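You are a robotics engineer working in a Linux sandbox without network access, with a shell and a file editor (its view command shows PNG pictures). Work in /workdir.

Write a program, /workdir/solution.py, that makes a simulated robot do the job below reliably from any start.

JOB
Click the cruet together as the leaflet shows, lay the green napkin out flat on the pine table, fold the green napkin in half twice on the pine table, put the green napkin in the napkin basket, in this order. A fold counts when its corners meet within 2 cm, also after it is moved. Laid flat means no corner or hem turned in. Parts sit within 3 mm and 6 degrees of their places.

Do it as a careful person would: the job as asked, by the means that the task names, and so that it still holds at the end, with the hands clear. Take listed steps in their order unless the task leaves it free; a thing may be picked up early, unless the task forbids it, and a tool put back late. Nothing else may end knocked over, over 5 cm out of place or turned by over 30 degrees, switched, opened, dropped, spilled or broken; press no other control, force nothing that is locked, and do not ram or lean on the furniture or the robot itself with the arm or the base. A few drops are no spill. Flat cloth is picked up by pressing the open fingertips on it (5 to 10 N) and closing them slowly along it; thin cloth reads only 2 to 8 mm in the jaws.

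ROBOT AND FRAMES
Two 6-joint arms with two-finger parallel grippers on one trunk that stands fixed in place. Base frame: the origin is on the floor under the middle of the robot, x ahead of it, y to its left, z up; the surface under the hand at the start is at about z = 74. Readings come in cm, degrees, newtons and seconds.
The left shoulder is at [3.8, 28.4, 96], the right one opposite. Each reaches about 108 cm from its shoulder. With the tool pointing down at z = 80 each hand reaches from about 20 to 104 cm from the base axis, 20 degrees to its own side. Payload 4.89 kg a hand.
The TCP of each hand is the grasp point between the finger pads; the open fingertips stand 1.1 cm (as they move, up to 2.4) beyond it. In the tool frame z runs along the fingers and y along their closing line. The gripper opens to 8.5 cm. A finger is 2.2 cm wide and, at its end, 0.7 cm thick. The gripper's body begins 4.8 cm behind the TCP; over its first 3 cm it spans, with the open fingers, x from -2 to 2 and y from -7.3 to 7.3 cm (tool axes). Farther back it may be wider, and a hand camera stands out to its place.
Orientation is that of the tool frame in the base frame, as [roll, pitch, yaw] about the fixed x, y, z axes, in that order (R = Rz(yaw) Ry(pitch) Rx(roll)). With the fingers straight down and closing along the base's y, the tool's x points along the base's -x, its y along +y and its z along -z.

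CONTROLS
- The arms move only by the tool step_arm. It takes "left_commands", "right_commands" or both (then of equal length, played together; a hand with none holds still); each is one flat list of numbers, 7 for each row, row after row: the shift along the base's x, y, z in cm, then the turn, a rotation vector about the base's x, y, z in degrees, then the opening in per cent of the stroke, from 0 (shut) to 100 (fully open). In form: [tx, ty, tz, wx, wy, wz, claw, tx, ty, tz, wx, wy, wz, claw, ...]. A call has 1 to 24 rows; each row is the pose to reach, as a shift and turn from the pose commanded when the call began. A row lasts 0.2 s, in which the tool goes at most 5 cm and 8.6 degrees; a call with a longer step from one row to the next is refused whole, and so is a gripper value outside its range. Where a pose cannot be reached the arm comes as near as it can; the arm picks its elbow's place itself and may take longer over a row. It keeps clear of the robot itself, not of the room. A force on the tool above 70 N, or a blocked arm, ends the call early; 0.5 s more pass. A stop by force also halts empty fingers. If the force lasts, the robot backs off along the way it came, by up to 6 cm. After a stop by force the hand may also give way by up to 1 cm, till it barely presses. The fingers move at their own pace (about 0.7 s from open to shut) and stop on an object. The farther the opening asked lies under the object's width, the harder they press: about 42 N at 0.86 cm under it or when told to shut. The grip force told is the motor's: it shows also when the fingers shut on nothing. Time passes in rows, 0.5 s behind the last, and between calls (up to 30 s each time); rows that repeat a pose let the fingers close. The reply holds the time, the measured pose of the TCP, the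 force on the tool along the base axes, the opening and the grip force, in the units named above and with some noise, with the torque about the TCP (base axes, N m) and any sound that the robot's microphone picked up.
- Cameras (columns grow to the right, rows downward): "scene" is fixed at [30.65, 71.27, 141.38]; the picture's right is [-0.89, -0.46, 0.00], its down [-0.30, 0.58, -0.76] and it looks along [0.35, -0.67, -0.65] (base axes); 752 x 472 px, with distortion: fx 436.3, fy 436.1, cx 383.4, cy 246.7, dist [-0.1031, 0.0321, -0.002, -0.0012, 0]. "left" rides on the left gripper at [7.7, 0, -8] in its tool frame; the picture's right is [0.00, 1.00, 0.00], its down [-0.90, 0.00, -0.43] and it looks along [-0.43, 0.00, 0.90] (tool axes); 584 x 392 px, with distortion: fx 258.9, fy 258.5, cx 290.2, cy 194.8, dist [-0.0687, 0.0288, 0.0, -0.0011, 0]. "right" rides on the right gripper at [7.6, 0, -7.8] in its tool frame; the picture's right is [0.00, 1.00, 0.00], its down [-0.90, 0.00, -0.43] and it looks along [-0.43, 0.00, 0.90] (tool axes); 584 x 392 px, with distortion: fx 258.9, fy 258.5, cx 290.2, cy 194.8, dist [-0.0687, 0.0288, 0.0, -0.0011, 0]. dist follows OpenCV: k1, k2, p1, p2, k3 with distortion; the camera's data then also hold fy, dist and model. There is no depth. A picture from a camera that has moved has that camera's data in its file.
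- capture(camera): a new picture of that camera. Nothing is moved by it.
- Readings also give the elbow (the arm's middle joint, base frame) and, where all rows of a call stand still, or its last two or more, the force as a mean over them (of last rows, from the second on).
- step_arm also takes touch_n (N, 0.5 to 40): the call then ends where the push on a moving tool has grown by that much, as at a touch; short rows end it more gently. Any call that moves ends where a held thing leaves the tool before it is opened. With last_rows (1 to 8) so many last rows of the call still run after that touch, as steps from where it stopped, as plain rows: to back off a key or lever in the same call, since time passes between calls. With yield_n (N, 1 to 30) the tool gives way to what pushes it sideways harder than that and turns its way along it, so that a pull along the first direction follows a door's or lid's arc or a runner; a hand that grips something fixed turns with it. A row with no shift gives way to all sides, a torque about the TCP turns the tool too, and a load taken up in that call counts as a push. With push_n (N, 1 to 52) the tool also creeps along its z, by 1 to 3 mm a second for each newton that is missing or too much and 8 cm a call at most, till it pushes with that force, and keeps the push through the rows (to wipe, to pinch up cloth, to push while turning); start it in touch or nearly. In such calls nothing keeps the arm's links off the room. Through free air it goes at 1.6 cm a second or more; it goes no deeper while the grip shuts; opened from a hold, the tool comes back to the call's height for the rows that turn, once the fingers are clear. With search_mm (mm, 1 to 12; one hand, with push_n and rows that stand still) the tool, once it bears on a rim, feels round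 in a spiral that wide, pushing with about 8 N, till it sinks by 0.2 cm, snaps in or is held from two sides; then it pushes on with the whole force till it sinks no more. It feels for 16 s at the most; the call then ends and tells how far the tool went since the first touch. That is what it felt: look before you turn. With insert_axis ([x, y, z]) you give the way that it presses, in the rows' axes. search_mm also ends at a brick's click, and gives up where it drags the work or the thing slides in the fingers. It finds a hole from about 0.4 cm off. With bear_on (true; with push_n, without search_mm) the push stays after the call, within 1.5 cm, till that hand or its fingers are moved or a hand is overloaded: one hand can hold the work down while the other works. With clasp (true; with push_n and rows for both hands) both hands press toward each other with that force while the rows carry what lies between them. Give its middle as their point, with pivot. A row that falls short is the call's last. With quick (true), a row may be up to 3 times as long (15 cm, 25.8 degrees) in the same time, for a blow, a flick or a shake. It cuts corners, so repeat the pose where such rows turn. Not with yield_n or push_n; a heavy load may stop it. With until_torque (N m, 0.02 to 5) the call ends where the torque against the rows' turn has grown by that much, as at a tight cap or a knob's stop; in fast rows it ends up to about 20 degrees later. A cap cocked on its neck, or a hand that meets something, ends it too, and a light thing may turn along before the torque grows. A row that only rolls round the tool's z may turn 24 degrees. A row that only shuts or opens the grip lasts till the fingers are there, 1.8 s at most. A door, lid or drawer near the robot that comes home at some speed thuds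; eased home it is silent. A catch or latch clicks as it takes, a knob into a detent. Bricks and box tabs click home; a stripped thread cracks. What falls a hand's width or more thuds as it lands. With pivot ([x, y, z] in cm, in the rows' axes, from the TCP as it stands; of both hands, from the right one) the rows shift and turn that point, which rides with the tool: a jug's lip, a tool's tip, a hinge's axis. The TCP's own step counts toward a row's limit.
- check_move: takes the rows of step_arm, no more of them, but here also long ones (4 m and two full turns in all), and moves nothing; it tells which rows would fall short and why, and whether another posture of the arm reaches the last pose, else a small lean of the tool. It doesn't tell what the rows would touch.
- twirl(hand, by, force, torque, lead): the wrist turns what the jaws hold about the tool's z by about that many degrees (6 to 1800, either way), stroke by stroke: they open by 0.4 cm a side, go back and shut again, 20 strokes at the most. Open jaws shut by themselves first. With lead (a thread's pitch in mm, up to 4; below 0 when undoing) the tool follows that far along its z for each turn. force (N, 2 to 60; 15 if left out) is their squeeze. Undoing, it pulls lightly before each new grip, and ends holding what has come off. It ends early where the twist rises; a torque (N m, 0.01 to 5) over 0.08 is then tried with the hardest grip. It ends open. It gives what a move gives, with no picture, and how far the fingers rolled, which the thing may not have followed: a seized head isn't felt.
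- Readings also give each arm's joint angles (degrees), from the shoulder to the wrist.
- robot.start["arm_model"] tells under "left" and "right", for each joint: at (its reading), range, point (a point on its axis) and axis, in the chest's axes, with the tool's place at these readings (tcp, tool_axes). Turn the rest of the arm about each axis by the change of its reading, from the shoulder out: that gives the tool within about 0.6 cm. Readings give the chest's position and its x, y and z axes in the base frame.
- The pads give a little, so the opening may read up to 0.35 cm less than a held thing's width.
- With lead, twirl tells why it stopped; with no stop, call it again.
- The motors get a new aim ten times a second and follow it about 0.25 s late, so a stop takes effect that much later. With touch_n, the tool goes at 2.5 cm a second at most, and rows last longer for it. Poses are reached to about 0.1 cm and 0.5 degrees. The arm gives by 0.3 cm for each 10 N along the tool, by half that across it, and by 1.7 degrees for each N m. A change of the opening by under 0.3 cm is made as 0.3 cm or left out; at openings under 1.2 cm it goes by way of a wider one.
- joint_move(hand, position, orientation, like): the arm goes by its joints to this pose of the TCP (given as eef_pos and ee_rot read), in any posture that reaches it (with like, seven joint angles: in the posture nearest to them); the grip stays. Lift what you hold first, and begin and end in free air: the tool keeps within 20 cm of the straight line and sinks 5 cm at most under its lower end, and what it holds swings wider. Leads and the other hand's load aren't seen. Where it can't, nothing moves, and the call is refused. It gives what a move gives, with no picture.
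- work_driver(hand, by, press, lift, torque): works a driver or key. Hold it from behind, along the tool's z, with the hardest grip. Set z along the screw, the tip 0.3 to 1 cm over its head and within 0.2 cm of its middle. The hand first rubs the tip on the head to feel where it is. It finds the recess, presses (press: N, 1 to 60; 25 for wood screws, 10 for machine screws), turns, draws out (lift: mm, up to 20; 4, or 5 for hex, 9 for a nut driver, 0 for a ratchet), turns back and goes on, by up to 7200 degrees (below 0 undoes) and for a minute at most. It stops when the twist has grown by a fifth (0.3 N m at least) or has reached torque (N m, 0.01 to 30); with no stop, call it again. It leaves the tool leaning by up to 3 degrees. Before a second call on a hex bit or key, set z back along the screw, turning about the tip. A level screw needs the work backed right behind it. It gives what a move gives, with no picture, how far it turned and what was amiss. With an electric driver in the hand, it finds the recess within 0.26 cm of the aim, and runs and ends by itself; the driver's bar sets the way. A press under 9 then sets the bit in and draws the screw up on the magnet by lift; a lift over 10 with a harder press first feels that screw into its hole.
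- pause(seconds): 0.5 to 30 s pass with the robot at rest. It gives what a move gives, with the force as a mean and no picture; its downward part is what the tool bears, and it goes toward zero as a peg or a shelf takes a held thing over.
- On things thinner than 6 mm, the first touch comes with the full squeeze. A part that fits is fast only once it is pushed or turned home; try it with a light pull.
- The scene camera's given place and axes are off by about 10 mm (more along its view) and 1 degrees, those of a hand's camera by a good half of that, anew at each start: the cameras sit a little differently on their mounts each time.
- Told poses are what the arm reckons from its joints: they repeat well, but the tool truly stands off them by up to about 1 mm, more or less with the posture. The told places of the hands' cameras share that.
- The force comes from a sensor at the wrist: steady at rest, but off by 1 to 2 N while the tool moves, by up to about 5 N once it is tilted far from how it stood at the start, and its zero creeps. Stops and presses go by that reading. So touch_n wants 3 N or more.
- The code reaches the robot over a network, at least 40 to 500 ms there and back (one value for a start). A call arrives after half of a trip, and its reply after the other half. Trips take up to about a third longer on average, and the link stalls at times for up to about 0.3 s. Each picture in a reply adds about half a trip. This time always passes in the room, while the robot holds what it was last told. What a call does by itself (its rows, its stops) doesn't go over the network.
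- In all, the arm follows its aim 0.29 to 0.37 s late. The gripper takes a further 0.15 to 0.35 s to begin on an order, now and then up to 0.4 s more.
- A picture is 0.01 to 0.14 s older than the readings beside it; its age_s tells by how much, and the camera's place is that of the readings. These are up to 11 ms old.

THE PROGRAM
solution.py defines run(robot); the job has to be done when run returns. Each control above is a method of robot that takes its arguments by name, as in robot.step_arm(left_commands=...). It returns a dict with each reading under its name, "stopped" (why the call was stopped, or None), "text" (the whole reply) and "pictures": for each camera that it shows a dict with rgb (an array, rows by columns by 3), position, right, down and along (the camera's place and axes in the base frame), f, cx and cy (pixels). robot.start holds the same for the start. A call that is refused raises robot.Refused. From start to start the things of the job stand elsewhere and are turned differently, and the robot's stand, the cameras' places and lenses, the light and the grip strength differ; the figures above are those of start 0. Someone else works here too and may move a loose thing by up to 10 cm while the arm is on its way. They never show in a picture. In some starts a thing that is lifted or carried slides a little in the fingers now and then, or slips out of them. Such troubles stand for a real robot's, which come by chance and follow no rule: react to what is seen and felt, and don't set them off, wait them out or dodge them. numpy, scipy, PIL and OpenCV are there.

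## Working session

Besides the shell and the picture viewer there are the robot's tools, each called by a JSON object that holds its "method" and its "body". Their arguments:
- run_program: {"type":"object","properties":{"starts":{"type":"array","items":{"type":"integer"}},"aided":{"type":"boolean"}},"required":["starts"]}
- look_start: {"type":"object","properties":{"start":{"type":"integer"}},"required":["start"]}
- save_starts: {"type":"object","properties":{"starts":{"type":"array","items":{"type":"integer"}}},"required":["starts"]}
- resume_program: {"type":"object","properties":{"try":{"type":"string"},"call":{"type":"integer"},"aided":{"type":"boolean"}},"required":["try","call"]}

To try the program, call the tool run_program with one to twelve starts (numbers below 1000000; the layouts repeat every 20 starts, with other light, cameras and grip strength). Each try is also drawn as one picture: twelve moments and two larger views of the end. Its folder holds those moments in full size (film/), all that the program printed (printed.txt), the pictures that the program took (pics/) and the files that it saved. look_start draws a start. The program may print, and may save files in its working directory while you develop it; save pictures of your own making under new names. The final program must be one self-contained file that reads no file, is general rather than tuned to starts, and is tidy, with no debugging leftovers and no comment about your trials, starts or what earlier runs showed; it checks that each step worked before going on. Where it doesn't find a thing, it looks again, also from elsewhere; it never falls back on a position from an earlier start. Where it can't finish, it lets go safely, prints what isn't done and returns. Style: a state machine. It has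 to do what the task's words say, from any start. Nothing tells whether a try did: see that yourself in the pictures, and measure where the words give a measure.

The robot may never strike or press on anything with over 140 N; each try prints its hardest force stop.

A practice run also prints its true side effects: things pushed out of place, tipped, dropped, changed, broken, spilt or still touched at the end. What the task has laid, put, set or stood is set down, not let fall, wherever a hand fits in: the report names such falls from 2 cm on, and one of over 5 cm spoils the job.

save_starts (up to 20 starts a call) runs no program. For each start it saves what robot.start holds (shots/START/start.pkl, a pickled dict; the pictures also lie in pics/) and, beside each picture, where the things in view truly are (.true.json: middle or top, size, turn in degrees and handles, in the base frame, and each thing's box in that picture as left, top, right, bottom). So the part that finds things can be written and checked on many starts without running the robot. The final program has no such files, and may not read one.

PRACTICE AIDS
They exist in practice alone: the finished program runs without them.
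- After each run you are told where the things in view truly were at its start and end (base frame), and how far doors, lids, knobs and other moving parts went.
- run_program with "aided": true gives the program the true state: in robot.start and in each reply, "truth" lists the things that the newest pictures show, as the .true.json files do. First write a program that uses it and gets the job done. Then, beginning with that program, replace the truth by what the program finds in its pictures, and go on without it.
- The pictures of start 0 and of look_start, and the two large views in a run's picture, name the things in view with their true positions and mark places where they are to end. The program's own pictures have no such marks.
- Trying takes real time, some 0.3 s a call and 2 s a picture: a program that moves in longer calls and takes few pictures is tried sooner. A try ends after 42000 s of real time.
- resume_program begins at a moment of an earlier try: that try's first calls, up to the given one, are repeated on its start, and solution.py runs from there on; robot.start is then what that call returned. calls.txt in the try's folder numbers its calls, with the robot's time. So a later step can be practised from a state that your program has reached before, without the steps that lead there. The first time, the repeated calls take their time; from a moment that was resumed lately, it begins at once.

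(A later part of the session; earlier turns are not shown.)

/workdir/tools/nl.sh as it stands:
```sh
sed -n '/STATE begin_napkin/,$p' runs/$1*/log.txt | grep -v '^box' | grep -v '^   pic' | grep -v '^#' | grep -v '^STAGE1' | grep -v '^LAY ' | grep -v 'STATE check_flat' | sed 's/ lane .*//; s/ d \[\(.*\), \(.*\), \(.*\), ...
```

{"method": "run_program", "body": {"starts": [130,129,120,134,124,131,128,138,125,132,135,137], "aided": true}}

```text
start 130: the program ran to its end; ended at 878 s after 384 calls; force stops 1, the hardest at 70 N; side effects: none; picture: runs/047_start130/film.png
truly, at the start (base frame, cm): cruet stand middle [44.6, -28.6, 75.5], turned 63.0 degrees; cruet salt pot middle [45.5, -53.6, 76.9], turned -88.0 degrees; cruet pepper pot middle [45.2, -46.8, 76.9], turned -88.0 degrees; pick holder middle [53.0, -53.3, 77.1], turned -88.0 degrees; cruet handle middle [52.7, -46.5, 80.4], turned -88.0 degrees; white cruet top middle [37.8, -47.1, 75.1], turned -88.0 degrees; black cruet top middle [38.0, -53.9, 75.1], turned -88.0 degrees; green napkin middle [47.0, -6.8, 75.6], its own corners [[57.2, -3.8, 75.0], [53.3, -14.8, 74.1], [51.8, -14.6, 77.2], [32.0, -1.1, 74.1]], 38% lying open; pine table top [72.5, -35.5, 74.0], turned -90.0 degrees; linen basket top [45.6, 13.7, 74.5], turned -92.0 degrees; cruet tray middle [45.4, -50.2, 75.7], turned -88.0 degrees; napkin basket middle [45.6, 13.7, 76.0], turned -92.0 degrees
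truly, at the end (base frame, cm): cruet stand middle [47.4, -68.0, 75.5], turned 62.0 degrees; cruet salt pot middle [45.5, -53.6, 76.9], turned -88.0 degrees; cruet pepper pot middle [45.2, -46.8, 76.9], turned -88.0 degrees; pick holder middle [53.0, -53.3, 77.1], turned -88.0 degrees; cruet handle middle [52.7, -46.5, 80.4], turned -88.0 degrees; white cruet top middle [37.8, -47.1, 75.1], turned -88.0 degrees; black cruet top middle [38.0, -53.9, 75.1], turned -88.0 degrees; green napkin middle [56.5, -16.2, 75.5], its own corners [[50.0, -19.8, 74.1], [46.6, -4.4, 74.2], [51.6, -22.4, 77.9], [68.0, -14.4, 75.0]], 32% lying open; pine table top [72.5, -35.5, 74.0], turned -90.0 degrees; linen basket top [45.6, 13.7, 74.5], turned -92.0 degrees; cruet tray middle [45.4, -50.2, 75.7], turned -88.0 degrees
Not done: lay the napkin flat; fold it once; fold it again; put it in the basket

start 129: the program ran to its end; ended at 349 s after 197 calls; force stops 0; side effects: none; picture: runs/047_start129/film.png
truly, at the start (base frame, cm): cruet stand middle [55.4, -27.5, 75.5], turned -48.0 degrees; cruet salt pot middle [54.4, -53.7, 76.9], turned -82.0 degrees; cruet pepper pot middle [53.4, -47.0, 76.9], turned -82.0 degrees; pick holder middle [61.9, -52.7, 77.1], turned -82.0 degrees; cruet handle middle [60.9, -45.9, 80.4], turned -82.0 degrees; white cruet top middle [46.0, -48.1, 75.1], turned -82.0 degrees; black cruet top middle [47.0, -54.8, 75.1], turned -82.0 degrees; green napkin middle [52.0, -6.8, 75.6], its own corners [[62.2, -3.8, 75.0], [58.3, -14.8, 74.1], [56.8, -14.6, 77.2], [37.0, -1.1, 74.1]], 38% lying open; pine table top [77.5, -35.5, 74.0], turned -90.0 degrees; linen basket top [49.2, 16.3, 74.5], turned -90.0 degrees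; napkin basket middle [49.2, 16.3, 76.0], turned -90.0 degrees; cruet tray middle [53.9, -50.4, 75.7], turned -82.0 degrees
truly, at the end (base frame, cm): cruet stand middle [56.0, -69.2, 75.5], turned -49.0 degrees; cruet salt pot middle [54.4, -53.7, 76.9], turned -82.0 degrees; cruet pepper pot middle [53.4, -47.0, 76.9], turned -82.0 degrees; pick holder middle [61.9, -52.7, 77.1], turned -82.0 degrees; cruet handle middle [60.9, -45.9, 80.4], turned -82.0 degrees; white cruet top middle [46.0, -48.1, 75.1], turned -82.0 degrees; black cruet top middle [47.0, -54.8, 75.1], turned -82.0 degrees; green napkin middle [48.6, 16.6, 74.8], its own corners [[54.9, 9.3, 74.8], [55.2, 9.6, 74.6], [55.2, 9.4, 74.6], [55.0, 9.3, 74.7]], 26% lying open; pine table top [77.5, -35.5, 74.0], turned -90.0 degrees; linen basket top [49.2, 16.3, 74.5], turned -90.0 degrees; cruet tray middle [53.9, -50.4, 75.7], turned -82.0 degrees
All done.

start 120: the program ran to its end; ended at 400 s after 219 calls; force stops 0; side effects: none; picture: runs/047_start120/film.png
truly, at the start (base frame, cm): cruet stand middle [55.7, -12.3, 75.5], turned -4.0 degrees; cruet salt pot middle [63.7, -38.4, 76.9], turned -92.0 degrees; cruet pepper pot middle [63.9, -31.6, 76.9], turned -92.0 degrees; pick holder middle [71.2, -38.7, 77.1], turned -92.0 degrees; cruet handle middle [71.4, -31.9, 80.4], turned -92.0 degrees; white cruet top middle [56.4, -31.3, 75.1], turned -92.0 degrees; black cruet top middle [56.2, -38.1, 75.1], turned -92.0 degrees; green napkin middle [62.0, 8.2, 75.6], its own corners [[72.2, 11.2, 75.0], [68.3, 0.2, 74.1], [66.8, 0.4, 77.2], [47.0, 13.9, 74.1]], 38% lying open; pine table top [87.5, -20.5, 74.0], turned -90.0 degrees; linen basket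 top [59.5, 32.0, 74.5], turned -92.0 degrees; cruet tray middle [63.8, -35.0, 75.7], turned -92.0 degrees; napkin basket middle [59.5, 32.0, 76.0], turned -92.0 degrees
truly, at the end (base frame, cm): cruet stand middle [65.8, -52.8, 75.5], turned -4.0 degrees; cruet salt pot middle [63.7, -38.4, 76.9], turned -92.0 degrees; cruet pepper pot middle [63.9, -31.6, 76.9], turned -92.0 degrees; pick holder middle [71.2, -38.7, 77.1], turned -92.0 degrees; white cruet top middle [56.4, -31.3, 75.1], turned -92.0 degrees; black cruet top middle [56.2, -38.1, 75.1], turned -92.0 degrees; green napkin middle [58.5, 32.1, 74.9], its own corners [[64.9, 24.6, 74.9], [65.0, 24.6, 74.6], [64.9, 24.7, 74.7], [64.8, 24.7, 74.8]], 26% lying open; pine table top [87.5, -20.5, 74.0], turned -90.0 degrees; linen basket top [59.5, 32.0, 74.5], turned -92.0 degrees; napkin basket middle [59.5, 32.0, 76.0], turned -92.0 degrees; cruet tray middle [63.8, -35.0, 75.7], turned -92.0 degrees
All done.

start 134: the program ran to its end; ended at 419 s after 225 calls; force stops 0; side effects: none; picture: runs/047_start134/film.png
truly, at the start (base frame, cm): cruet stand middle [53.1, -11.8, 75.5], turned -20.0 degrees; cruet salt pot middle [50.9, -38.3, 76.9], turned -93.0 degrees; cruet pepper pot middle [51.3, -31.5, 76.9], turned -93.0 degrees; pick holder middle [58.4, -38.7, 77.1], turned -93.0 degrees; cruet handle middle [58.8, -31.9, 80.4], turned -93.0 degrees; white cruet top middle [43.8, -31.1, 75.1], turned -93.0 degrees; black cruet top middle [43.5, -37.9, 75.1], turned -93.0 degrees; green napkin middle [52.0, 8.2, 75.6], its own corners [[62.2, 11.2, 75.0], [58.3, 0.2, 74.1], [56.8, 0.4, 77.2], [37.0, 13.9, 74.1]], 38% lying open; pine table top [77.5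, -20.5, 74.0], turned -90.0 degrees; linen basket top [50.9, 30.5, 74.5], turned -90.0 degrees; cruet tray middle [51.1, -34.9, 75.7], turned -93.0 degrees; napkin basket middle [50.9, 30.5, 76.0], turned -90.0 degrees
truly, at the end (base frame, cm): cruet stand middle [53.3, -52.9, 75.5], turned -20.0 degrees; cruet salt pot middle [50.9, -38.3, 76.9], turned -93.0 degrees; cruet pepper pot middle [51.3, -31.5, 76.9], turned -93.0 degrees; pick holder middle [58.4, -38.7, 77.1], turned -93.0 degrees; cruet handle middle [58.8, -31.9, 80.4], turned -93.0 degrees; white cruet top middle [43.8, -31.1, 75.1], turned -93.0 degrees; black cruet top middle [43.5, -37.9, 75.1], turned -93.0 degrees; green napkin middle [51.3, 30.6, 74.8], its own corners [[58.4, 23.6, 74.6], [58.4, 23.6, 74.7], [58.4, 24.0, 74.8], [57.4, 23.5, 74.9]], 27% lying open; pine table top [77.5, -20.5, 74.0], turned -90.0 degrees; linen basket top [50.9, 30.5, 74.5], turned -90.0 degrees; cruet tray middle [51.1, -34.9, 75.7], turned -93.0 degrees; napkin basket middle [50.9, 30.5, 76.0], turned -90.0 degrees
All done.

start 124: the program ran to its end; ended at 483 s after 221 calls; force stops 0; side effects: none; picture: runs/047_start124/film.png
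truly, at the start (base frame, cm): cruet stand middle [48.1, -23.1, 75.5], turned 33.0 degrees; cruet salt pot middle [49.0, -47.4, 76.9], turned -89.0 degrees; cruet pepper pot middle [48.9, -40.6, 76.9], turned -89.0 degrees; pick holder middle [56.5, -47.2, 77.1], turned -89.0 degrees; cruet handle middle [56.4, -40.5, 80.4], turned -89.0 degrees; white cruet top middle [41.4, -40.7, 75.1], turned -89.0 degrees; black cruet top middle [41.5, -47.5, 75.1], turned -89.0 degrees; green napkin middle [47.0, -1.8, 75.6], its own corners [[57.2, 1.2, 75.0], [53.3, -9.8, 74.1], [51.8, -9.6, 77.2], [32.0, 3.9, 74.1]], 38% lying open; pine table top [72.5, -30.5, 74.0], turned -90.0 degrees; linen basket top [46.7, 22.5, 74.5], turned -90.0 degrees; napkin basket middle [46.7, 22.5, 76.0], turned -90.0 degrees; cruet tray middle [49.0, -44.0, 75.7], turned -89.0 degrees
truly, at the end (base frame, cm): cruet stand middle [51.0, -61.7, 75.5], turned 33.0 degrees; cruet salt pot middle [49.0, -47.4, 76.9], turned -89.0 degrees; cruet pepper pot middle [48.9, -40.6, 76.9], turned -89.0 degrees; pick holder middle [56.5, -47.2, 77.1], turned -89.0 degrees; cruet handle middle [56.4, -40.5, 80.4], turned -89.0 degrees; white cruet top middle [41.4, -40.7, 75.1], turned -89.0 degrees; black cruet top middle [41.5, -47.5, 75.1], turned -89.0 degrees; green napkin middle [46.3, 22.7, 74.7], its own corners [[52.6, 15.2, 74.6], [52.6, 15.0, 74.7], [52.6, 15.4, 74.8], [52.2, 15.5, 74.9]], 27% lying open; pine table top [72.5, -30.5, 74.0], turned -90.0 degrees; linen basket top [46.7, 22.5, 74.5], turned -90.0 degrees; cruet tray middle [49.0, -44.0, 75.7], turned -89.0 degrees; napkin basket middle [46.7, 22.5, 76.0], turned -90.0 degrees
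All done.

start 131: the program ran to its end; ended at 555 s after 263 calls; force stops 0; side effects: none; picture: runs/047_start131/film.png
truly, at the start (base frame, cm): cruet stand middle [51.4, -26.7, 75.5], turned -113.0 degrees; cruet salt pot middle [47.8, -47.2, 76.9], turned -87.0 degrees; cruet pepper pot middle [47.4, -40.5, 76.9], turned -87.0 degrees; pick holder middle [55.3, -46.8, 77.1], turned -87.0 degrees; cruet handle middle [54.9, -40.0, 80.4], turned -87.0 degrees; white cruet top middle [39.9, -40.9, 75.1], turned -87.0 degrees; black cruet top middle [40.3, -47.7, 75.1], turned -87.0 degrees; green napkin middle [47.0, -1.8, 75.6], its own corners [[57.2, 1.2, 75.0], [53.3, -9.8, 74.1], [51.8, -9.6, 77.2], [32.0, 3.9, 74.1]], 38% lying open; pine table top [72.5, -30.5, 74.0], turned -90.0 degrees; linen basket top [45.5, 20.7, 74.5], turned -85.0 degrees; cruet tray middle [47.6, -43.9, 75.7], turned -87.0 degrees; napkin basket middle [45.5, 20.7, 76.0], turned -85.0 degrees
truly, at the end (base frame, cm): cruet stand middle [49.6, -62.1, 75.5], turned -113.0 degrees; cruet salt pot middle [47.8, -47.2, 76.9], turned -87.0 degrees; cruet pepper pot middle [47.4, -40.5, 76.9], turned -87.0 degrees; pick holder middle [55.3, -46.8, 77.1], turned -87.0 degrees; cruet handle middle [54.9, -40.0, 80.4], turned -87.0 degrees; white cruet top middle [39.9, -40.9, 75.1], turned -87.0 degrees; black cruet top middle [40.3, -47.7, 75.1], turned -87.0 degrees; green napkin middle [45.8, 21.1, 74.7], its own corners [[53.5, 14.7, 74.6], [53.7, 14.7, 74.7], [53.5, 15.1, 74.8], [52.6, 14.6, 74.8]], 27% lying open; pine table top [72.5, -30.5, 74.0], turned -90.0 degrees; linen basket top [45.6, 20.7, 74.5], turned -85.0 degrees; cruet tray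 middle [47.6, -43.9, 75.7], turned -87.0 degrees; napkin basket middle [45.6, 20.7, 76.0], turned -85.0 degrees
All done.

start 128: the program ran to its end; ended at 491 s after 262 calls; force stops 0; side effects: none; picture: runs/047_start128/film.png
truly, at the start (base frame, cm): cruet stand middle [68.4, -31.5, 75.5], turned -114.0 degrees; cruet salt pot middle [66.8, -52.0, 76.9], turned -88.0 degrees; cruet pepper pot middle [66.6, -45.2, 76.9], turned -88.0 degrees; pick holder middle [74.3, -51.7, 77.1], turned -88.0 degrees; cruet handle middle [74.1, -44.9, 80.4], turned -88.0 degrees; white cruet top middle [59.1, -45.4, 75.1], turned -88.0 degrees; black cruet top middle [59.3, -52.2, 75.1], turned -88.0 degrees; green napkin middle [67.0, -6.8, 75.6], its own corners [[77.2, -3.8, 75.0], [73.3, -14.8, 74.1], [71.8, -14.6, 77.2], [52.0, -1.1, 74.1]], 38% lying open; pine table top [92.5, -35.5, 74.0], turned -90.0 degrees; linen basket top [66.7, 17.5, 74.5], turned -90.0 degrees; napkin basket middle [66.7, 17.5, 76.0], turned -90.0 degrees; cruet tray middle [66.7, -48.6, 75.7], turned -88.0 degrees
truly, at the end (base frame, cm): cruet stand middle [68.6, -66.4, 75.5], turned -114.0 degrees; cruet salt pot middle [66.8, -52.0, 76.9], turned -88.0 degrees; cruet pepper pot middle [66.6, -45.2, 76.9], turned -88.0 degrees; pick holder middle [74.3, -51.7, 77.1], turned -88.0 degrees; cruet handle middle [74.1, -44.9, 80.4], turned -88.0 degrees; white cruet top middle [59.1, -45.4, 75.1], turned -88.0 degrees; black cruet top middle [59.3, -52.2, 75.1], turned -88.0 degrees; green napkin middle [66.4, 17.6, 74.8], its own corners [[73.6, 10.6, 74.6], [73.6, 10.8, 74.7], [73.9, 11.6, 74.8], [72.5, 10.6, 74.7]], 27% lying open; pine table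 top [92.5, -35.5, 74.0], turned -90.0 degrees; linen basket top [66.7, 17.5, 74.5], turned -90.0 degrees; cruet tray middle [66.7, -48.6, 75.7], turned -88.0 degrees
All done.

start 138: the program ran to its end; ended at 637 s after 319 calls; force stops 0; side effects: none; picture: runs/047_start138/film.png
truly, at the start (base frame, cm): cruet stand middle [60.8, -11.3, 75.5], turned 7.0 degrees; cruet salt pot middle [57.0, -32.6, 76.9], turned -91.0 degrees; cruet pepper pot middle [57.2, -25.8, 76.9], turned -91.0 degrees; pick holder middle [64.5, -32.8, 77.1], turned -91.0 degrees; cruet handle middle [64.7, -26.0, 80.4], turned -91.0 degrees; white cruet top middle [49.7, -25.6, 75.1], turned -91.0 degrees; black cruet top middle [49.5, -32.4, 75.1], turned -91.0 degrees; green napkin middle [57.3, 13.2, 75.7], its own corners [[67.3, 16.2, 74.8], [63.3, 5.2, 74.1], [62.0, 6.5, 77.1], [44.3, 13.8, 75.2]], 33% lying open; pine table top [82.5, -15.5, 74.0], turned -90.0 degrees; linen basket top [56.3, 31.3, 74.5], turned -90.0 degrees; cruet tray middle [57.1, -29.2, 75.7], turned -91.0 degrees; napkin basket middle [56.3, 31.3, 76.0], turned -90.0 degrees
truly, at the end (base frame, cm): cruet stand middle [59.1, -46.9, 75.5], turned 7.0 degrees; cruet salt pot middle [57.3, -33.2, 76.9], turned -89.0 degrees; cruet pepper pot middle [57.2, -26.4, 76.9], turned -89.0 degrees; pick holder middle [64.8, -33.1, 77.1], turned -89.0 degrees; cruet handle middle [64.7, -26.3, 80.4], turned -89.0 degrees; white cruet top middle [49.7, -26.4, 75.1], turned -89.0 degrees; black cruet top middle [49.8, -33.2, 75.1], turned -89.0 degrees; green napkin middle [57.2, 32.5, 74.8], its own corners [[64.0, 25.8, 74.7], [63.4, 25.1, 74.7], [62.8, 24.6, 75.0],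 [63.9, 25.5, 74.6]], 27% lying open; pine table top [82.5, -15.5, 74.0], turned -90.0 degrees; linen basket top [56.7, 32.3, 74.5], turned -92.0 degrees; napkin basket middle [56.7, 32.3, 76.0], turned -92.0 degrees; cruet tray middle [57.3, -29.8, 75.7], turned -89.0 degrees
All done.

start 125: the program ran to its end; ended at 449 s after 222 calls; force stops 0; side effects: none; picture: runs/047_start125/film.png
truly, at the start (base frame, cm): cruet stand middle [51.5, -12.9, 75.5], turned 92.0 degrees; cruet salt pot middle [51.7, -37.5, 76.9], turned -83.0 degrees; cruet pepper pot middle [50.8, -30.8, 76.9], turned -83.0 degrees; pick holder middle [59.1, -36.6, 77.1], turned -83.0 degrees; cruet handle middle [58.2, -29.8, 80.4], turned -83.0 degrees; white cruet top middle [43.4, -31.8, 75.1], turned -83.0 degrees; black cruet top middle [44.2, -38.5, 75.1], turned -83.0 degrees; green napkin middle [52.0, 8.2, 75.6], its own corners [[62.2, 11.2, 75.0], [58.3, 0.2, 74.1], [56.8, 0.4, 77.2], [37.0, 13.9, 74.1]], 38% lying open; pine table top [77.5, -20.5, 74.0], turned -90.0 degrees; linen basket top [51.0, 31.4, 74.5], turned -88.0 degrees; cruet tray middle [51.2, -34.2, 75.7], turned -83.0 degrees; napkin basket middle [51.0, 31.4, 76.0], turned -88.0 degrees
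truly, at the end (base frame, cm): cruet stand middle [53.4, -52.9, 75.5], turned 93.0 degrees; cruet salt pot middle [51.7, -37.5, 76.9], turned -83.0 degrees; cruet pepper pot middle [50.8, -30.8, 76.9], turned -83.0 degrees; pick holder middle [59.1, -36.6, 77.1], turned -83.0 degrees; cruet handle middle [58.2, -29.8, 80.4], turned -83.0 degrees; white cruet top middle [43.4, -31.8, 75.1], turned -83.0 degrees; black cruet top middle [44.2, -38.5, 75.1], turned -83.0 degrees; green napkin middle [50.7, 31.4, 74.8], its own corners [[57.6, 24.6, 74.6], [57.6, 24.5, 74.6], [57.5, 24.5, 74.7], [57.0, 24.4, 74.8]], 27% lying open; pine table top [77.5, -20.5, 74.0], turned -90.0 degrees; linen basket top [51.0, 31.4, 74.5], turned -88.0 degrees; cruet tray middle [51.2, -34.2, 75.7], turned -83.0 degrees; napkin basket middle [51.0, 31.4, 76.0], turned -88.0 degrees
All done.

start 132: the program ran to its end; ended at 462 s after 220 calls; force stops 0; side effects: none; picture: runs/047_start132/film.png
truly, at the start (base frame, cm): cruet stand middle [58.6, -21.5, 75.5], turned 72.0 degrees; cruet salt pot middle [57.4, -42.2, 76.9], turned -84.0 degrees; cruet pepper pot middle [56.6, -35.4, 76.9], turned -84.0 degrees; pick holder middle [64.8, -41.3, 77.1], turned -84.0 degrees; cruet handle middle [64.1, -34.6, 80.4], turned -84.0 degrees; white cruet top middle [49.2, -36.2, 75.1], turned -84.0 degrees; black cruet top middle [49.9, -43.0, 75.1], turned -84.0 degrees; green napkin middle [57.0, 3.2, 75.6], its own corners [[67.2, 6.2, 75.0], [63.3, -4.8, 74.1], [61.8, -4.6, 77.2], [42.0, 8.9, 74.1]], 38% lying open; pine table top [82.5, -25.5, 74.0], turned -90.0 degrees; linen basket top [54.7, 26.6, 74.5], turned -93.0 degrees; cruet tray middle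 [57.0, -38.8, 75.7], turned -84.0 degrees; napkin basket middle [54.7, 26.6, 76.0], turned -93.0 degrees
truly, at the end (base frame, cm): cruet stand middle [59.1, -57.5, 75.5], turned 73.0 degrees; cruet salt pot middle [57.4, -42.2, 76.9], turned -84.0 degrees; cruet pepper pot middle [56.6, -35.4, 76.9], turned -84.0 degrees; pick holder middle [64.8, -41.3, 77.1], turned -84.0 degrees; cruet handle middle [64.1, -34.6, 80.4], turned -84.0 degrees; white cruet top middle [49.2, -36.2, 75.1], turned -84.0 degrees; black cruet top middle [49.9, -43.0, 75.1], turned -84.0 degrees; green napkin middle [54.8, 26.6, 74.7], its own corners [[61.3, 18.9, 74.6], [61.2, 18.9, 74.6], [61.4, 19.5, 74.7], [60.3, 19.1, 74.9]], 27% lying open; pine table top [82.5, -25.5, 74.0], turned -90.0 degrees; linen basket top [54.7, 26.6, 74.5], turned -93.0 degrees; cruet tray middle [57.0, -38.8, 75.7], turned -84.0 degrees; napkin basket middle [54.7, 26.6, 76.0], turned -93.0 degrees
All done.

start 135: the program ran to its end; ended at 486 s after 256 calls; force stops 0; side effects: none; picture: runs/047_start135/film.png
truly, at the start (base frame, cm): cruet stand middle [56.0, -17.4, 75.5], turned -65.0 degrees; cruet salt pot middle [54.5, -44.1, 76.9], turned -85.0 degrees; cruet pepper pot middle [54.0, -37.4, 76.9], turned -85.0 degrees; pick holder middle [62.0, -43.5, 77.1], turned -85.0 degrees; cruet handle middle [61.4, -36.8, 80.4], turned -85.0 degrees; white cruet top middle [46.5, -38.0, 75.1], turned -85.0 degrees; black cruet top middle [47.0, -44.7, 75.1], turned -85.0 degrees; green napkin middle [52.0, 3.2, 75.6], its own corners [[62.2, 6.2, 75.0], [58.3, -4.8, 74.1], [56.8, -4.6, 77.2], [37.0, 8.9, 74.1]], 38% lying open; pine table top [77.5,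 -25.5, 74.0], turned -90.0 degrees; linen basket top [50.2, 27.1, 74.5], turned -88.0 degrees; napkin basket middle [50.2, 27.1, 76.0], turned -88.0 degrees; cruet tray middle [54.2, -40.8, 75.7], turned -85.0 degrees; cruet leaflet middle [98.4, -6.0, 87.3], turned -105.0 degrees
truly, at the end (base frame, cm): cruet stand middle [56.4, -59.1, 75.5], turned -65.0 degrees; cruet salt pot middle [54.5, -44.1, 76.9], turned -85.0 degrees; cruet pepper pot middle [54.0, -37.4, 76.9], turned -85.0 degrees; pick holder middle [62.0, -43.5, 77.1], turned -85.0 degrees; cruet handle middle [61.4, -36.8, 80.4], turned -85.0 degrees; white cruet top middle [46.5, -38.0, 75.1], turned -85.0 degrees; black cruet top middle [47.0, -44.7, 75.1], turned -85.0 degrees; green napkin middle [50.1, 26.8, 74.8], its own corners [[57.8, 20.3, 74.6], [57.6, 20.8, 74.8], [57.0, 20.4, 74.9], [57.6, 20.2, 74.6]], 27% lying open; pine table top [77.5, -25.5, 74.0], turned -90.0 degrees; linen basket top [50.3, 27.1, 74.5], turned -88.0 degrees; cruet tray middle [54.2, -40.8, 75.7], turned -85.0 degrees; napkin basket middle [50.3, 27.1, 76.0], turned -88.0 degrees
All done.

start 137: the program ran to its end; ended at 393 s after 213 calls; force stops 0; side effects: none; picture: runs/047_start137/film.png
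truly, at the start (base frame, cm): cruet stand middle [52.8, -18.6, 75.5], turned -87.0 degrees; cruet salt pot middle [56.9, -37.6, 76.9], turned -94.0 degrees; cruet pepper pot middle [57.4, -30.8, 76.9], turned -94.0 degrees; pick holder middle [64.4, -38.1, 77.1], turned -94.0 degrees; cruet handle middle [64.9, -31.3, 80.4], turned -94.0 degrees; white cruet top middle [49.9, -30.2, 75.1], turned -94.0 degrees; black cruet top middle [49.4, -37.0, 75.1], turned -94.0 degrees; green napkin middle [57.0, 8.2, 75.6], its own corners [[67.2, 11.2, 75.0], [63.3, 0.2, 74.1], [61.8, 0.4, 77.2], [42.0, 13.9, 74.1]], 38% lying open; pine table top [82.5, -20.5, 74.0], turned -90.0 degrees; linen basket top [56.7, 32.5, 74.5], turned -90.0 degrees; cruet tray middle [57.2, -34.2, 75.7], turned -94.0 degrees; napkin basket middle [56.7, 32.5, 76.0], turned -90.0 degrees
truly, at the end (base frame, cm): cruet stand middle [59.1, -52.4, 75.5], turned -87.0 degrees; cruet salt pot middle [56.9, -37.6, 76.9], turned -94.0 degrees; cruet pepper pot middle [57.4, -30.8, 76.9], turned -94.0 degrees; pick holder middle [64.4, -38.1, 77.1], turned -94.0 degrees; cruet handle middle [64.9, -31.3, 80.4], turned -94.0 degrees; white cruet top middle [49.9, -30.2, 75.1], turned -94.0 degrees; black cruet top middle [49.4, -37.0, 75.1], turned -94.0 degrees; green napkin middle [56.9, 32.8, 74.8], its own corners [[63.2, 25.5, 75.2], [64.0, 26.0, 74.6], [64.6, 26.3, 74.6], [63.3, 25.4, 74.8]], 27% lying open; pine table top [82.5, -20.5, 74.0], turned -90.0 degrees; linen basket top [56.7, 32.5, 74.5], turned -90.0 degrees; cruet tray middle [57.2, -34.2, 75.7], turned -94.0 degrees; napkin basket middle [56.7, 32.5, 76.0], turned -90.0 degrees
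All done.
```

```bash
cd /workdir; for s in 130 129 120 134 124 131 128 138 125 132 135 137; do echo "== $s: $(grep '^STATE' runs/047_start$s/log.txt | sed -n '/begin_napkin/,$p' | awk '$2!~/check_/{printf "%s ", $2=="lay_out"?"L":$2=="shake_out"?"SH":$2=="fold_once"?"F1":$2=="fold_again"?"F2":$2=="push_to_edge"?"P":$2=="press_crease"?"pc":$2} END{print $3}')  TC=$(grep -c 'TOO CLOSE' runs/047_start$s/log.txt) TR=$(grep -c '^TRAIL' runs/047_start$s/log.txt)"; done; sh tools/nl.sh 047_start130 | cut -c1-175 | head -150
```

```text
== 130: begin_napkin L L L F1 F2 SH L L L F1 F2 P P P stow SH 872.1  TC=0 TR=2
== 129: begin_napkin L L F1 F2 P stow 341.0  TC=0 TR=0
== 120: begin_napkin L L L F1 F2 P stow 392.6  TC=0 TR=0
== 134: begin_napkin L L L F1 F2 P stow 410.4  TC=0 TR=0
== 124: begin_napkin L L L F1 F2 P stow 472.7  TC=0 TR=0
== 131: begin_napkin L L L L L F1 F2 P stow 545.7  TC=0 TR=0
== 128: begin_napkin L L L L L F1 F2 P stow 482.3  TC=0 TR=0
== 138: begin_napkin L L L L L L F1 F2 P P P P stow 627.9  TC=2 TR=0
== 125: begin_napkin L L L F1 F2 P stow 439.5  TC=0 TR=0
== 132: begin_napkin L L L F1 F2 P stow 451.9  TC=0 TR=0
== 135: begin_napkin L L L L F1 F2 P stow 477.0  TC=0 TR=0
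== 137: begin_napkin L L F1 F2 P P P stow 383.9  TC=0 TR=0
STATE begin_napkin 107.9 56
NAP seen [[25.7 15.9 1.0] [21.8 4.9 0.1] [20.3 5.1 3.2] [0.5 18.6 0.1]] top 5.2 open 0.38 d 3.4..25.4
FLAT? 0.35 [23.9 13.52] sides [10.44 20.95 10.44 23.4]
STATE lay_out 116.4 62
CHECK every row is in reach
GRIPS 26.35 0.88 0.02 [[2.1 15.1 11] [13.1 5.3 74]]
PINCH {'left': 0.2 'right': 0.2} [40.5 40.5] 
STRETCH 12.96 3.8
NAP held [[33.4 10.9 0.1] [29.4 -7.4 0.1] [13.7 -7.8 0.1] [6.5 8.1 0.1]] top 3.6 open 0.62 d 15.7..27.7
NAP seen [[34.0 10.3 0.1] [29.1 -7.8 0.1] [10.9 -16.2 0.1] [5.1 11.6 0.1]] top 4.1 open 0.71 d 18.8..35.2
FLAT? 0.68 [26.6 21.07] sides [27.91 22.61 19.89 28.24]
STATE lay_out 171.9 85
CHECK every row is in reach
GRIPS 46.41 1.0 1.0 [[8.7 10.7 92] [30.2 9.4 84]]
PINCH {'left': 0.2 'right': 0.2} [40.5 41.1] 
STRETCH 18.57 2.15
NAP held [[36.0 -10.9 0.1] [7.4 -14.4 0.8] [7.9 14.9 0.1] [33.6 7.6 0.1]] top 2.9 open 0.9 d 18.7..38.1
NAP seen [[40.8 -7.9 0.1] [11.9 -12.8 0.7] [6.8 15.7 0.1] [33.9 13.9 0.1]] top 1.9 open 0.96 d 22.9..41.4
FLAT? 0.91 [29.46 28.09] sides [28.41 29.01 24.78 28.84]
STATE lay_out 227.8 109
CHECK every row is in reach
GRIPS 46.19 1.0 1.0 [[36.9 -7.3 -81] [14.8 -11.1 -80]]
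PINCH {'left': 0.2 'right': 0.2} [41.0 40.6] 
STRETCH 18.53 1.55
NAP held [[35.9 11.2 0.6] [36.8 -10.5 0.2] [7.9 -15.3 0.1] [7.4 14.0 0.1]] top 3.0 open 0.91 d 21.7..38.6
NAP seen [[36.2 15.0 0.1] [37.0 -14.6 0.2] [7.6 -15.2 0.1] [7.2 14.0 0.1]] top 0.8 open 1.0 d 29.0..41.6
FLAT? 0.96 [29.32 29.34] sides [28.53 28.96 29.06 28.57]
LYING [0.97 0.99 1.0 0.95] 74.0 blunt [0.47 0.33 0.32 0.44] astray [0.5 0.18 0.22 0.31]
STATE fold_once 283.9 133
SIGHT left -14.85 14.5 29.35 -0.17 [21.65 12.9]
SIGHT right -15.05 14.65 29.7 -0.2 [22.2 -13.44]
PINCH {'left': 0.2 'right': 0.2} [40.8 40.6] 
NAP gathered [[34.5 14.8 0.1] [35.0 -14.7 0.1] [9.7 -15.3 0.1] [9.2 13.9 0.1]] top 2.4 open 0.88 d 25.3..39.0
NAP laid [[-1.7 4.1 -0.9] [27.6 4.1 0.1] [27.9 3.7 0.1] [-1.3 3.9 -0.6]] top 2.3 open 0.48 d 0.5..29.6
NAP released [[-1.4 4.1 -1.3] [27.6 4.1 0.1] [27.9 3.7 0.1] [-1.1 3.8 -0.8]] top 1.5 open 0.5 d 0.5..29.3
NAP seen [[-1.4 3.8 -1.3] [27.6 3.8 0.1] [27.9 3.4 0.1] [-1.1 3.5 -0.8]] top 1.5 open 0.5 d 0.5..29.3
STATE check_overhang 335.6 153
OVERHANG [1.62 1.24]
FOLDED? [29.27 14.37] blunt [0.93 0.65 0.12 -0.12] astray [0.33 0.29 0.11 0.42] level 0.1
STATE fold_again 335.6 153
NAP under [[-1.2 3.8 -1.2] [27.6 3.8 0.1] [27.9 3.4 0.1] [-1.0 3.5 -0.7]] top 1.5 open 0.5 d 0.5..29.1
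NAP raised [[-0.9 3.8 1.4] [27.6 3.8 0.1] [27.9 3.4 0.1] [-1.0 3.6 1.5]] top 2.2 open 0.51 d 0.2..28.9
PINCH {'left': 0.2 'right': 0.29} [40.6 10.6] 
NAP gathered [[-0.9 4.0 2.2] [27.2 4.0 0.1] [26.1 2.2 0.1] [-1.6 4.0 3.4]] top 3.4 open 0.5 d 1.4..29.0
NAP top [[14.3 4.9 13.9] [-1.4 7.2 0.2] [0.3 3.7 0.3] [14.3 4.8 15.1]] top 15.1 open 0.31 d 1.2..21.8
END [-0.88 11.51] -0.02
NAP laid [[1.9 4.9 2.6] [-1.4 7.2 0.2] [0.5 3.6 0.1] [1.2 4.8 3.8]] top 3.8 open 0.27 d 1.4..5.0
NAP released [[0.1 4.9 0.1] [-1.4 7.2 0.2] [0.5 3.6 0.1] [-0.6 5.0 0.0]] top 2.6 open 0.28 d 0.7..4.1
NAP seen [[0.1 4.9 0.1] [-1.4 7.2 0.2] [0.5 3.6 0.1] [-0.6 5.0 0.0]] top 2.6 open 0.28 d 0.7..4.1
STATE check_overhang 393.5 179
OVERHANG [0.45 0.87]
FOLDED? [14.94 15.05] blunt [1.38 0.57 0.53 0.18] astray [0.51 0.3 0.53 0.78] level 0.6
STATE shake_out 393.5 179
PINCH {'right': 0.2} [35.3] 
TRAIL ['right']
NAP seen [[12.1 1.3 0.1] [22.7 1.4 0.1] [17.2 0.2 1.7] [32.4 -3.0 0.6]] top 4.0 open 0.32 d 5.5..20.8
FLAT? 0.3 [22.48 11.2] sides [10.69 23.45 4.2 25.11]
STATE lay_out 437.0 194
CHECK every row is in reach
GRIPS 33.47 0.61 0.81 [[18.4 9.1 61] [35.2 1.5 43]]
PINCH {'left': 0.2 'right': 0.2} [39.9 40.7] 
STRETCH 16.76 1.3
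NAP held [[27.4 11.6 0.2] [23.2 16.6 0.1] [17.2 -11.7 0.1] [30.1 -11.2 0.1]] top 2.8 open 0.53 d 6.5..28.9
NAP seen [[26.3 12.4 0.2] [23.2 17.6 0.1] [16.5 -10.6 0.1] [28.4 -12.6 0.1]] top 2.2 open 0.59 d 6.1..30.6
FLAT? 0.57 [18.16 27.35] sides [28.38 18.19 27.33 16.08]
STATE lay_out 497.2 218
CHECK every row is in reach
GRIPS 43.76 1.0 1.0 [[23.3 13.9 -17] [17.8 -7.0 -4]]
PINCH {'left': 0.2 'right': 0.2} [40.8 40.7] 
STRETCH 17.28 1.65
NAP held [[35.2 13.8 0.1] [6.3 10.2 0.1] [6.4 -10.3 0.1] [34.2 -15.4 1.2]] top 2.7 open 0.86 d 20.5..37.9
NAP seen [[34.5 13.6 0.1] [5.4 12.7 0.1] [6.7 -16.8 0.1] [34.2 -15.3 1.3]] top 1.3 open 0.96 d 27.6..41.2
FLAT? 0.93 [28.91 28.63] sides [29.08 27.47 28.47 28.77]
STATE lay_out 547.5 241
CHECK every row is in reach
GRIPS 47.01 1.0 1.0 [[8.9 11.6 91] [31.1 12.2 91]]
PINCH {'left': 0.15 'right': 0.2} [40.6 40.4] 
STRETCH 18.58 0.45
NAP held [[35.8 -11.1 0.4] [34.2 13.3 0.1] [7.3 15.3 0.1] [7.6 -14.1 1.3]] top 2.9 open 0.93 d 24.5..38.8
NAP seen [[36.3 -15.1 0.1] [36.0 14.4 0.1] [7.3 14.9 0.1] [7.6 -14.4 1.2]] top 1.2 open 0.99 d 28.7..41.7
FLAT? 0.95 [29.18 29.03] sides [29.02 28.49 28.83 28.23]
LYING [0.96 0.97 0.98 0.99] 74.2 blunt [0.47 0.28 0.56 0.22] astray [0.28 0.29 0.44 0.39]
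STATE fold_once 604.1 265
SIGHT left -14.45 14.5 28.95 0.03 [21.84 12.72]
SIGHT right -14.9 14.45 29.35 -0.22 [21.65 -13.29]
PINCH {'left': 0.2 'right': 0.2} [41.1 41.0] 
NAP gathered [[34.4 -15.1 0.1] [34.3 14.4 0.1] [11.3 15.9 0.1] [9.0 -13.6 1.3]] top 2.5 open 0.85 d 23.0..38.7
NAP laid [[27.4 3.5 0.1] [-2.1 4.5 -0.3] [-2.7 5.2 -0.2] [26.8 4.0 1.4]] top 2.3 open 0.49 d 0.9..30.1
NAP released [[27.3 3.5 0.1] [-2.1 4.4 -0.3] [-2.6 5.0 -0.3] [26.8 4.0 1.5]] top 1.9 open 0.51 d 0.8..29.9
NAP seen [[27.3 3.7 0.1] [-2.1 4.6 -0.3] [-2.6 5.2 -0.3] [26.8 4.2 1.5]] top 1.9 open 0.51 d 0.8..29.9
STATE check_overhang 653.1 285
OVERHANG [1.73 2.47]
FOLDED? [29.22 14.42] blunt [0.77 0.24 0.28 1.29] astray [0.36 0.15 0.08 0.44] level 0.2
STATE fold_again 653.1 285
NAP under [[27.3 3.7 0.1] [-2.1 4.6 -0.3] [-2.4 5.2 -0.3] [26.8 4.2 1.5]] top 1.9 open 0.51 d 0.7..29.7
NAP raised [[27.3 3.7 0.1] [-1.5 4.8 2.1] [-1.3 5.5 3.2] [26.8 4.2 1.5]] top 3.2 open 0.51 d 1.3..28.9
PINCH {'left': 0.2 'right': 0.2} [40.8 41.0] 
NAP gathered [[26.2 4.5 0.1] [-1.8 5.3 3.5] [-1.8 5.1 3.6] [25.7 5.1 1.5]] top 4.3 open 0.48 d 0.2..28.2
NAP top [[1.5 4.4 0.1] [14.3 4.9 15.5] [14.3 4.7 15.5] [1.6 4.4 0.1]] top 15.7 open 0.27 d 0.1..20.0
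END [1.5 11.07] 1.02
NAP laid [[1.5 4.7 0.1] [3.6 4.5 3.9] [3.6 4.3 4.1] [1.6 4.6 0.1]] top 4.8 open 0.27 d 0.1..4.5
NAP released [[1.4 4.7 0.1] [1.3 4.4 0.2] [1.7 4.1 0.4] [1.6 4.6 0.1]] top 2.8 open 0.27 d 0.2..0.7
NAP seen [[1.4 4.6 0.1] [1.3 4.3 0.2] [1.6 4.0 0.4] [1.6 4.5 0.1]] top 2.6 open 0.27 d 0.2..0.7
STATE check_overhang 707.1 311
OVERHANG [-1.65 -1.35]
FOLDED? [14.82 14.94] blunt [0.28 0.4 0.44 0.29] astray [0.19 0.08 0.11 0.11] level 0.5
STATE push_to_edge 707.1 311
NAP pushed [[-1.8 5.7 -0.1] [-2.0 5.4 0.0] [-1.8 5.0 0.3] [-1.6 5.6 -0.5]] top 2.6 open 0.26 d 0.4..1.0
NAP seen [[-1.9 5.7 -0.1] [-2.0 5.4 -0.1] [-1.8 5.0 0.3] [-1.6 5.7 -0.6]] top 2.6 open 0.27 d 0.3..1.2
STATE check_overhang 725.5 319
OVERHANG [0.61 1.83]
FOLDED? [14.49 14.96] blunt [0.2 0.59 0.46 0.14] astray [0.24 0.22 0.23 0.12] level 0.4
STATE push_to_edge 725.5 319
NAP pushed [[-2.2 5.8 -0.9] [-2.5 5.5 -0.5] [-2.4 5.0 -0.2] [-1.7 5.6 -1.2]] top 2.6 open 0.26 d 0.6..1.4
NAP seen [[-2.2 5.8 -0.9] [-2.5 5.5 -0.5] [-2.3 5.0 -0.2] [-1.7 5.7 -1.3]] top 2.6 open 0.27 d 0.6..1.4
STATE check_overhang 742.9 327
OVERHANG [1.17 2.25]
FOLDED? [14.53 14.95] blunt [0.34 0.6 0.49 0.15] astray [0.18 0.23 0.23 0.15] level 0.4
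STATE push_to_edge 742.9 327
NAP pushed [[-2.2 5.8 -1.1] [-2.6 5.5 -0.7] [-2.5 5.0 -0.3] [-1.8 5.7 -1.4]] top 2.6 open 0.26 d 0.5..1.5
NAP seen [[-2.2 5.7 -1.1] [-2.6 5.4 -0.6] [-2.5 4.9 -0.3] [-1.8 5.6 -1.4]] top 2.6 open 0.26 d 0.5..1.5
STATE check_overhang 760.0 335
OVERHANG [1.3 2.39]
FOLDED? [14.51 14.93] blunt [0.48 0.62 0.5 0.26] astray [0.18 0.17 0.21 0.16] level 0.4
STATE stow 760.0 335
NAP under [[-1.8 5.6 -1.1] [-2.1 5.3 -0.6] [-2.5 4.9 0.7] [-1.5 5.5 -1.4]] top 2.6 open 0.26 d 0.4..2.4
NAP raised [[-1.4 6.0 2.9] [-1.6 5.7 3.3] [-1.2 5.1 3.4] [-1.4 5.7 2.2]] top 3.4 open 0.26 d 0.5..1.4
PINCH {'left': 0.33 'right': 0.33} [40.8 40.8] 
NAP gathered [[-1.7 5.9 3.3] [-1.8 5.4 3.7] [-1.7 4.9 3.6] [-1.4 5.7 2.9]] top 4.0 open 0.23 d 0.5..1.1
NAP over [[6.8 27.0 24.4] [6.8 26.5 24.7] [6.9 25.9 24.6] [6.8 26.8 24.1]] top 24.7 open 0.07 d 0.4..1.1
NAP laid [[18.4 26.2 4.5] [18.5 25.7 4.8] [18.5 25.2 4.7] [18.3 26.0 4.2]] top 4.8 open 0.23 d 0.4..1.0
NAP released [[21.3 26.1 0.8] [21.7 25.5 0.7] [21.7 24.8 0.6] [20.4 26.0 1.6]] top 2.9 open 0.27 d 0.7..2.0
NAP seen [[21.3 26.1 0.8] [21.7 25.5 0.7] [21.7 24.8 0.6] [20.4 26.0 1.6]] top 2.3 open 0.27 d 0.7..2.0
NAP pressing [[21.1 26.4 0.8] [21.5 25.9 0.7] [21.5 25.0 0.6] [20.3 26.4 1.6]] top 1.9 open 0.27 d 0.6..2.1
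STATE check_basket 830.9 366
NAP seen [[21.1 26.4 0.8] [21.5 25.9 0.7] [21.5 25.0 0.6] [20.3 26.4 1.6]] top 2.2 open 0.27 d 0.6..2.1
FOLDED? [14.7 14.84] blunt [0.1 0.16 0.88 0.36] astray [0.19 0.21 0.8 0.47] level 0.4
STATE shake_out 834.9 369
PINCH {'left': 0.2} [41.2] 
TRAIL ['left']
NAP seen [[18.5 -0.4 0.1] [15.1 15.0 0.2] [20.1 -3.0 3.9] [36.5 5.0 1.0]] top 5.2 open 0.32 d 4.9..23.6
```

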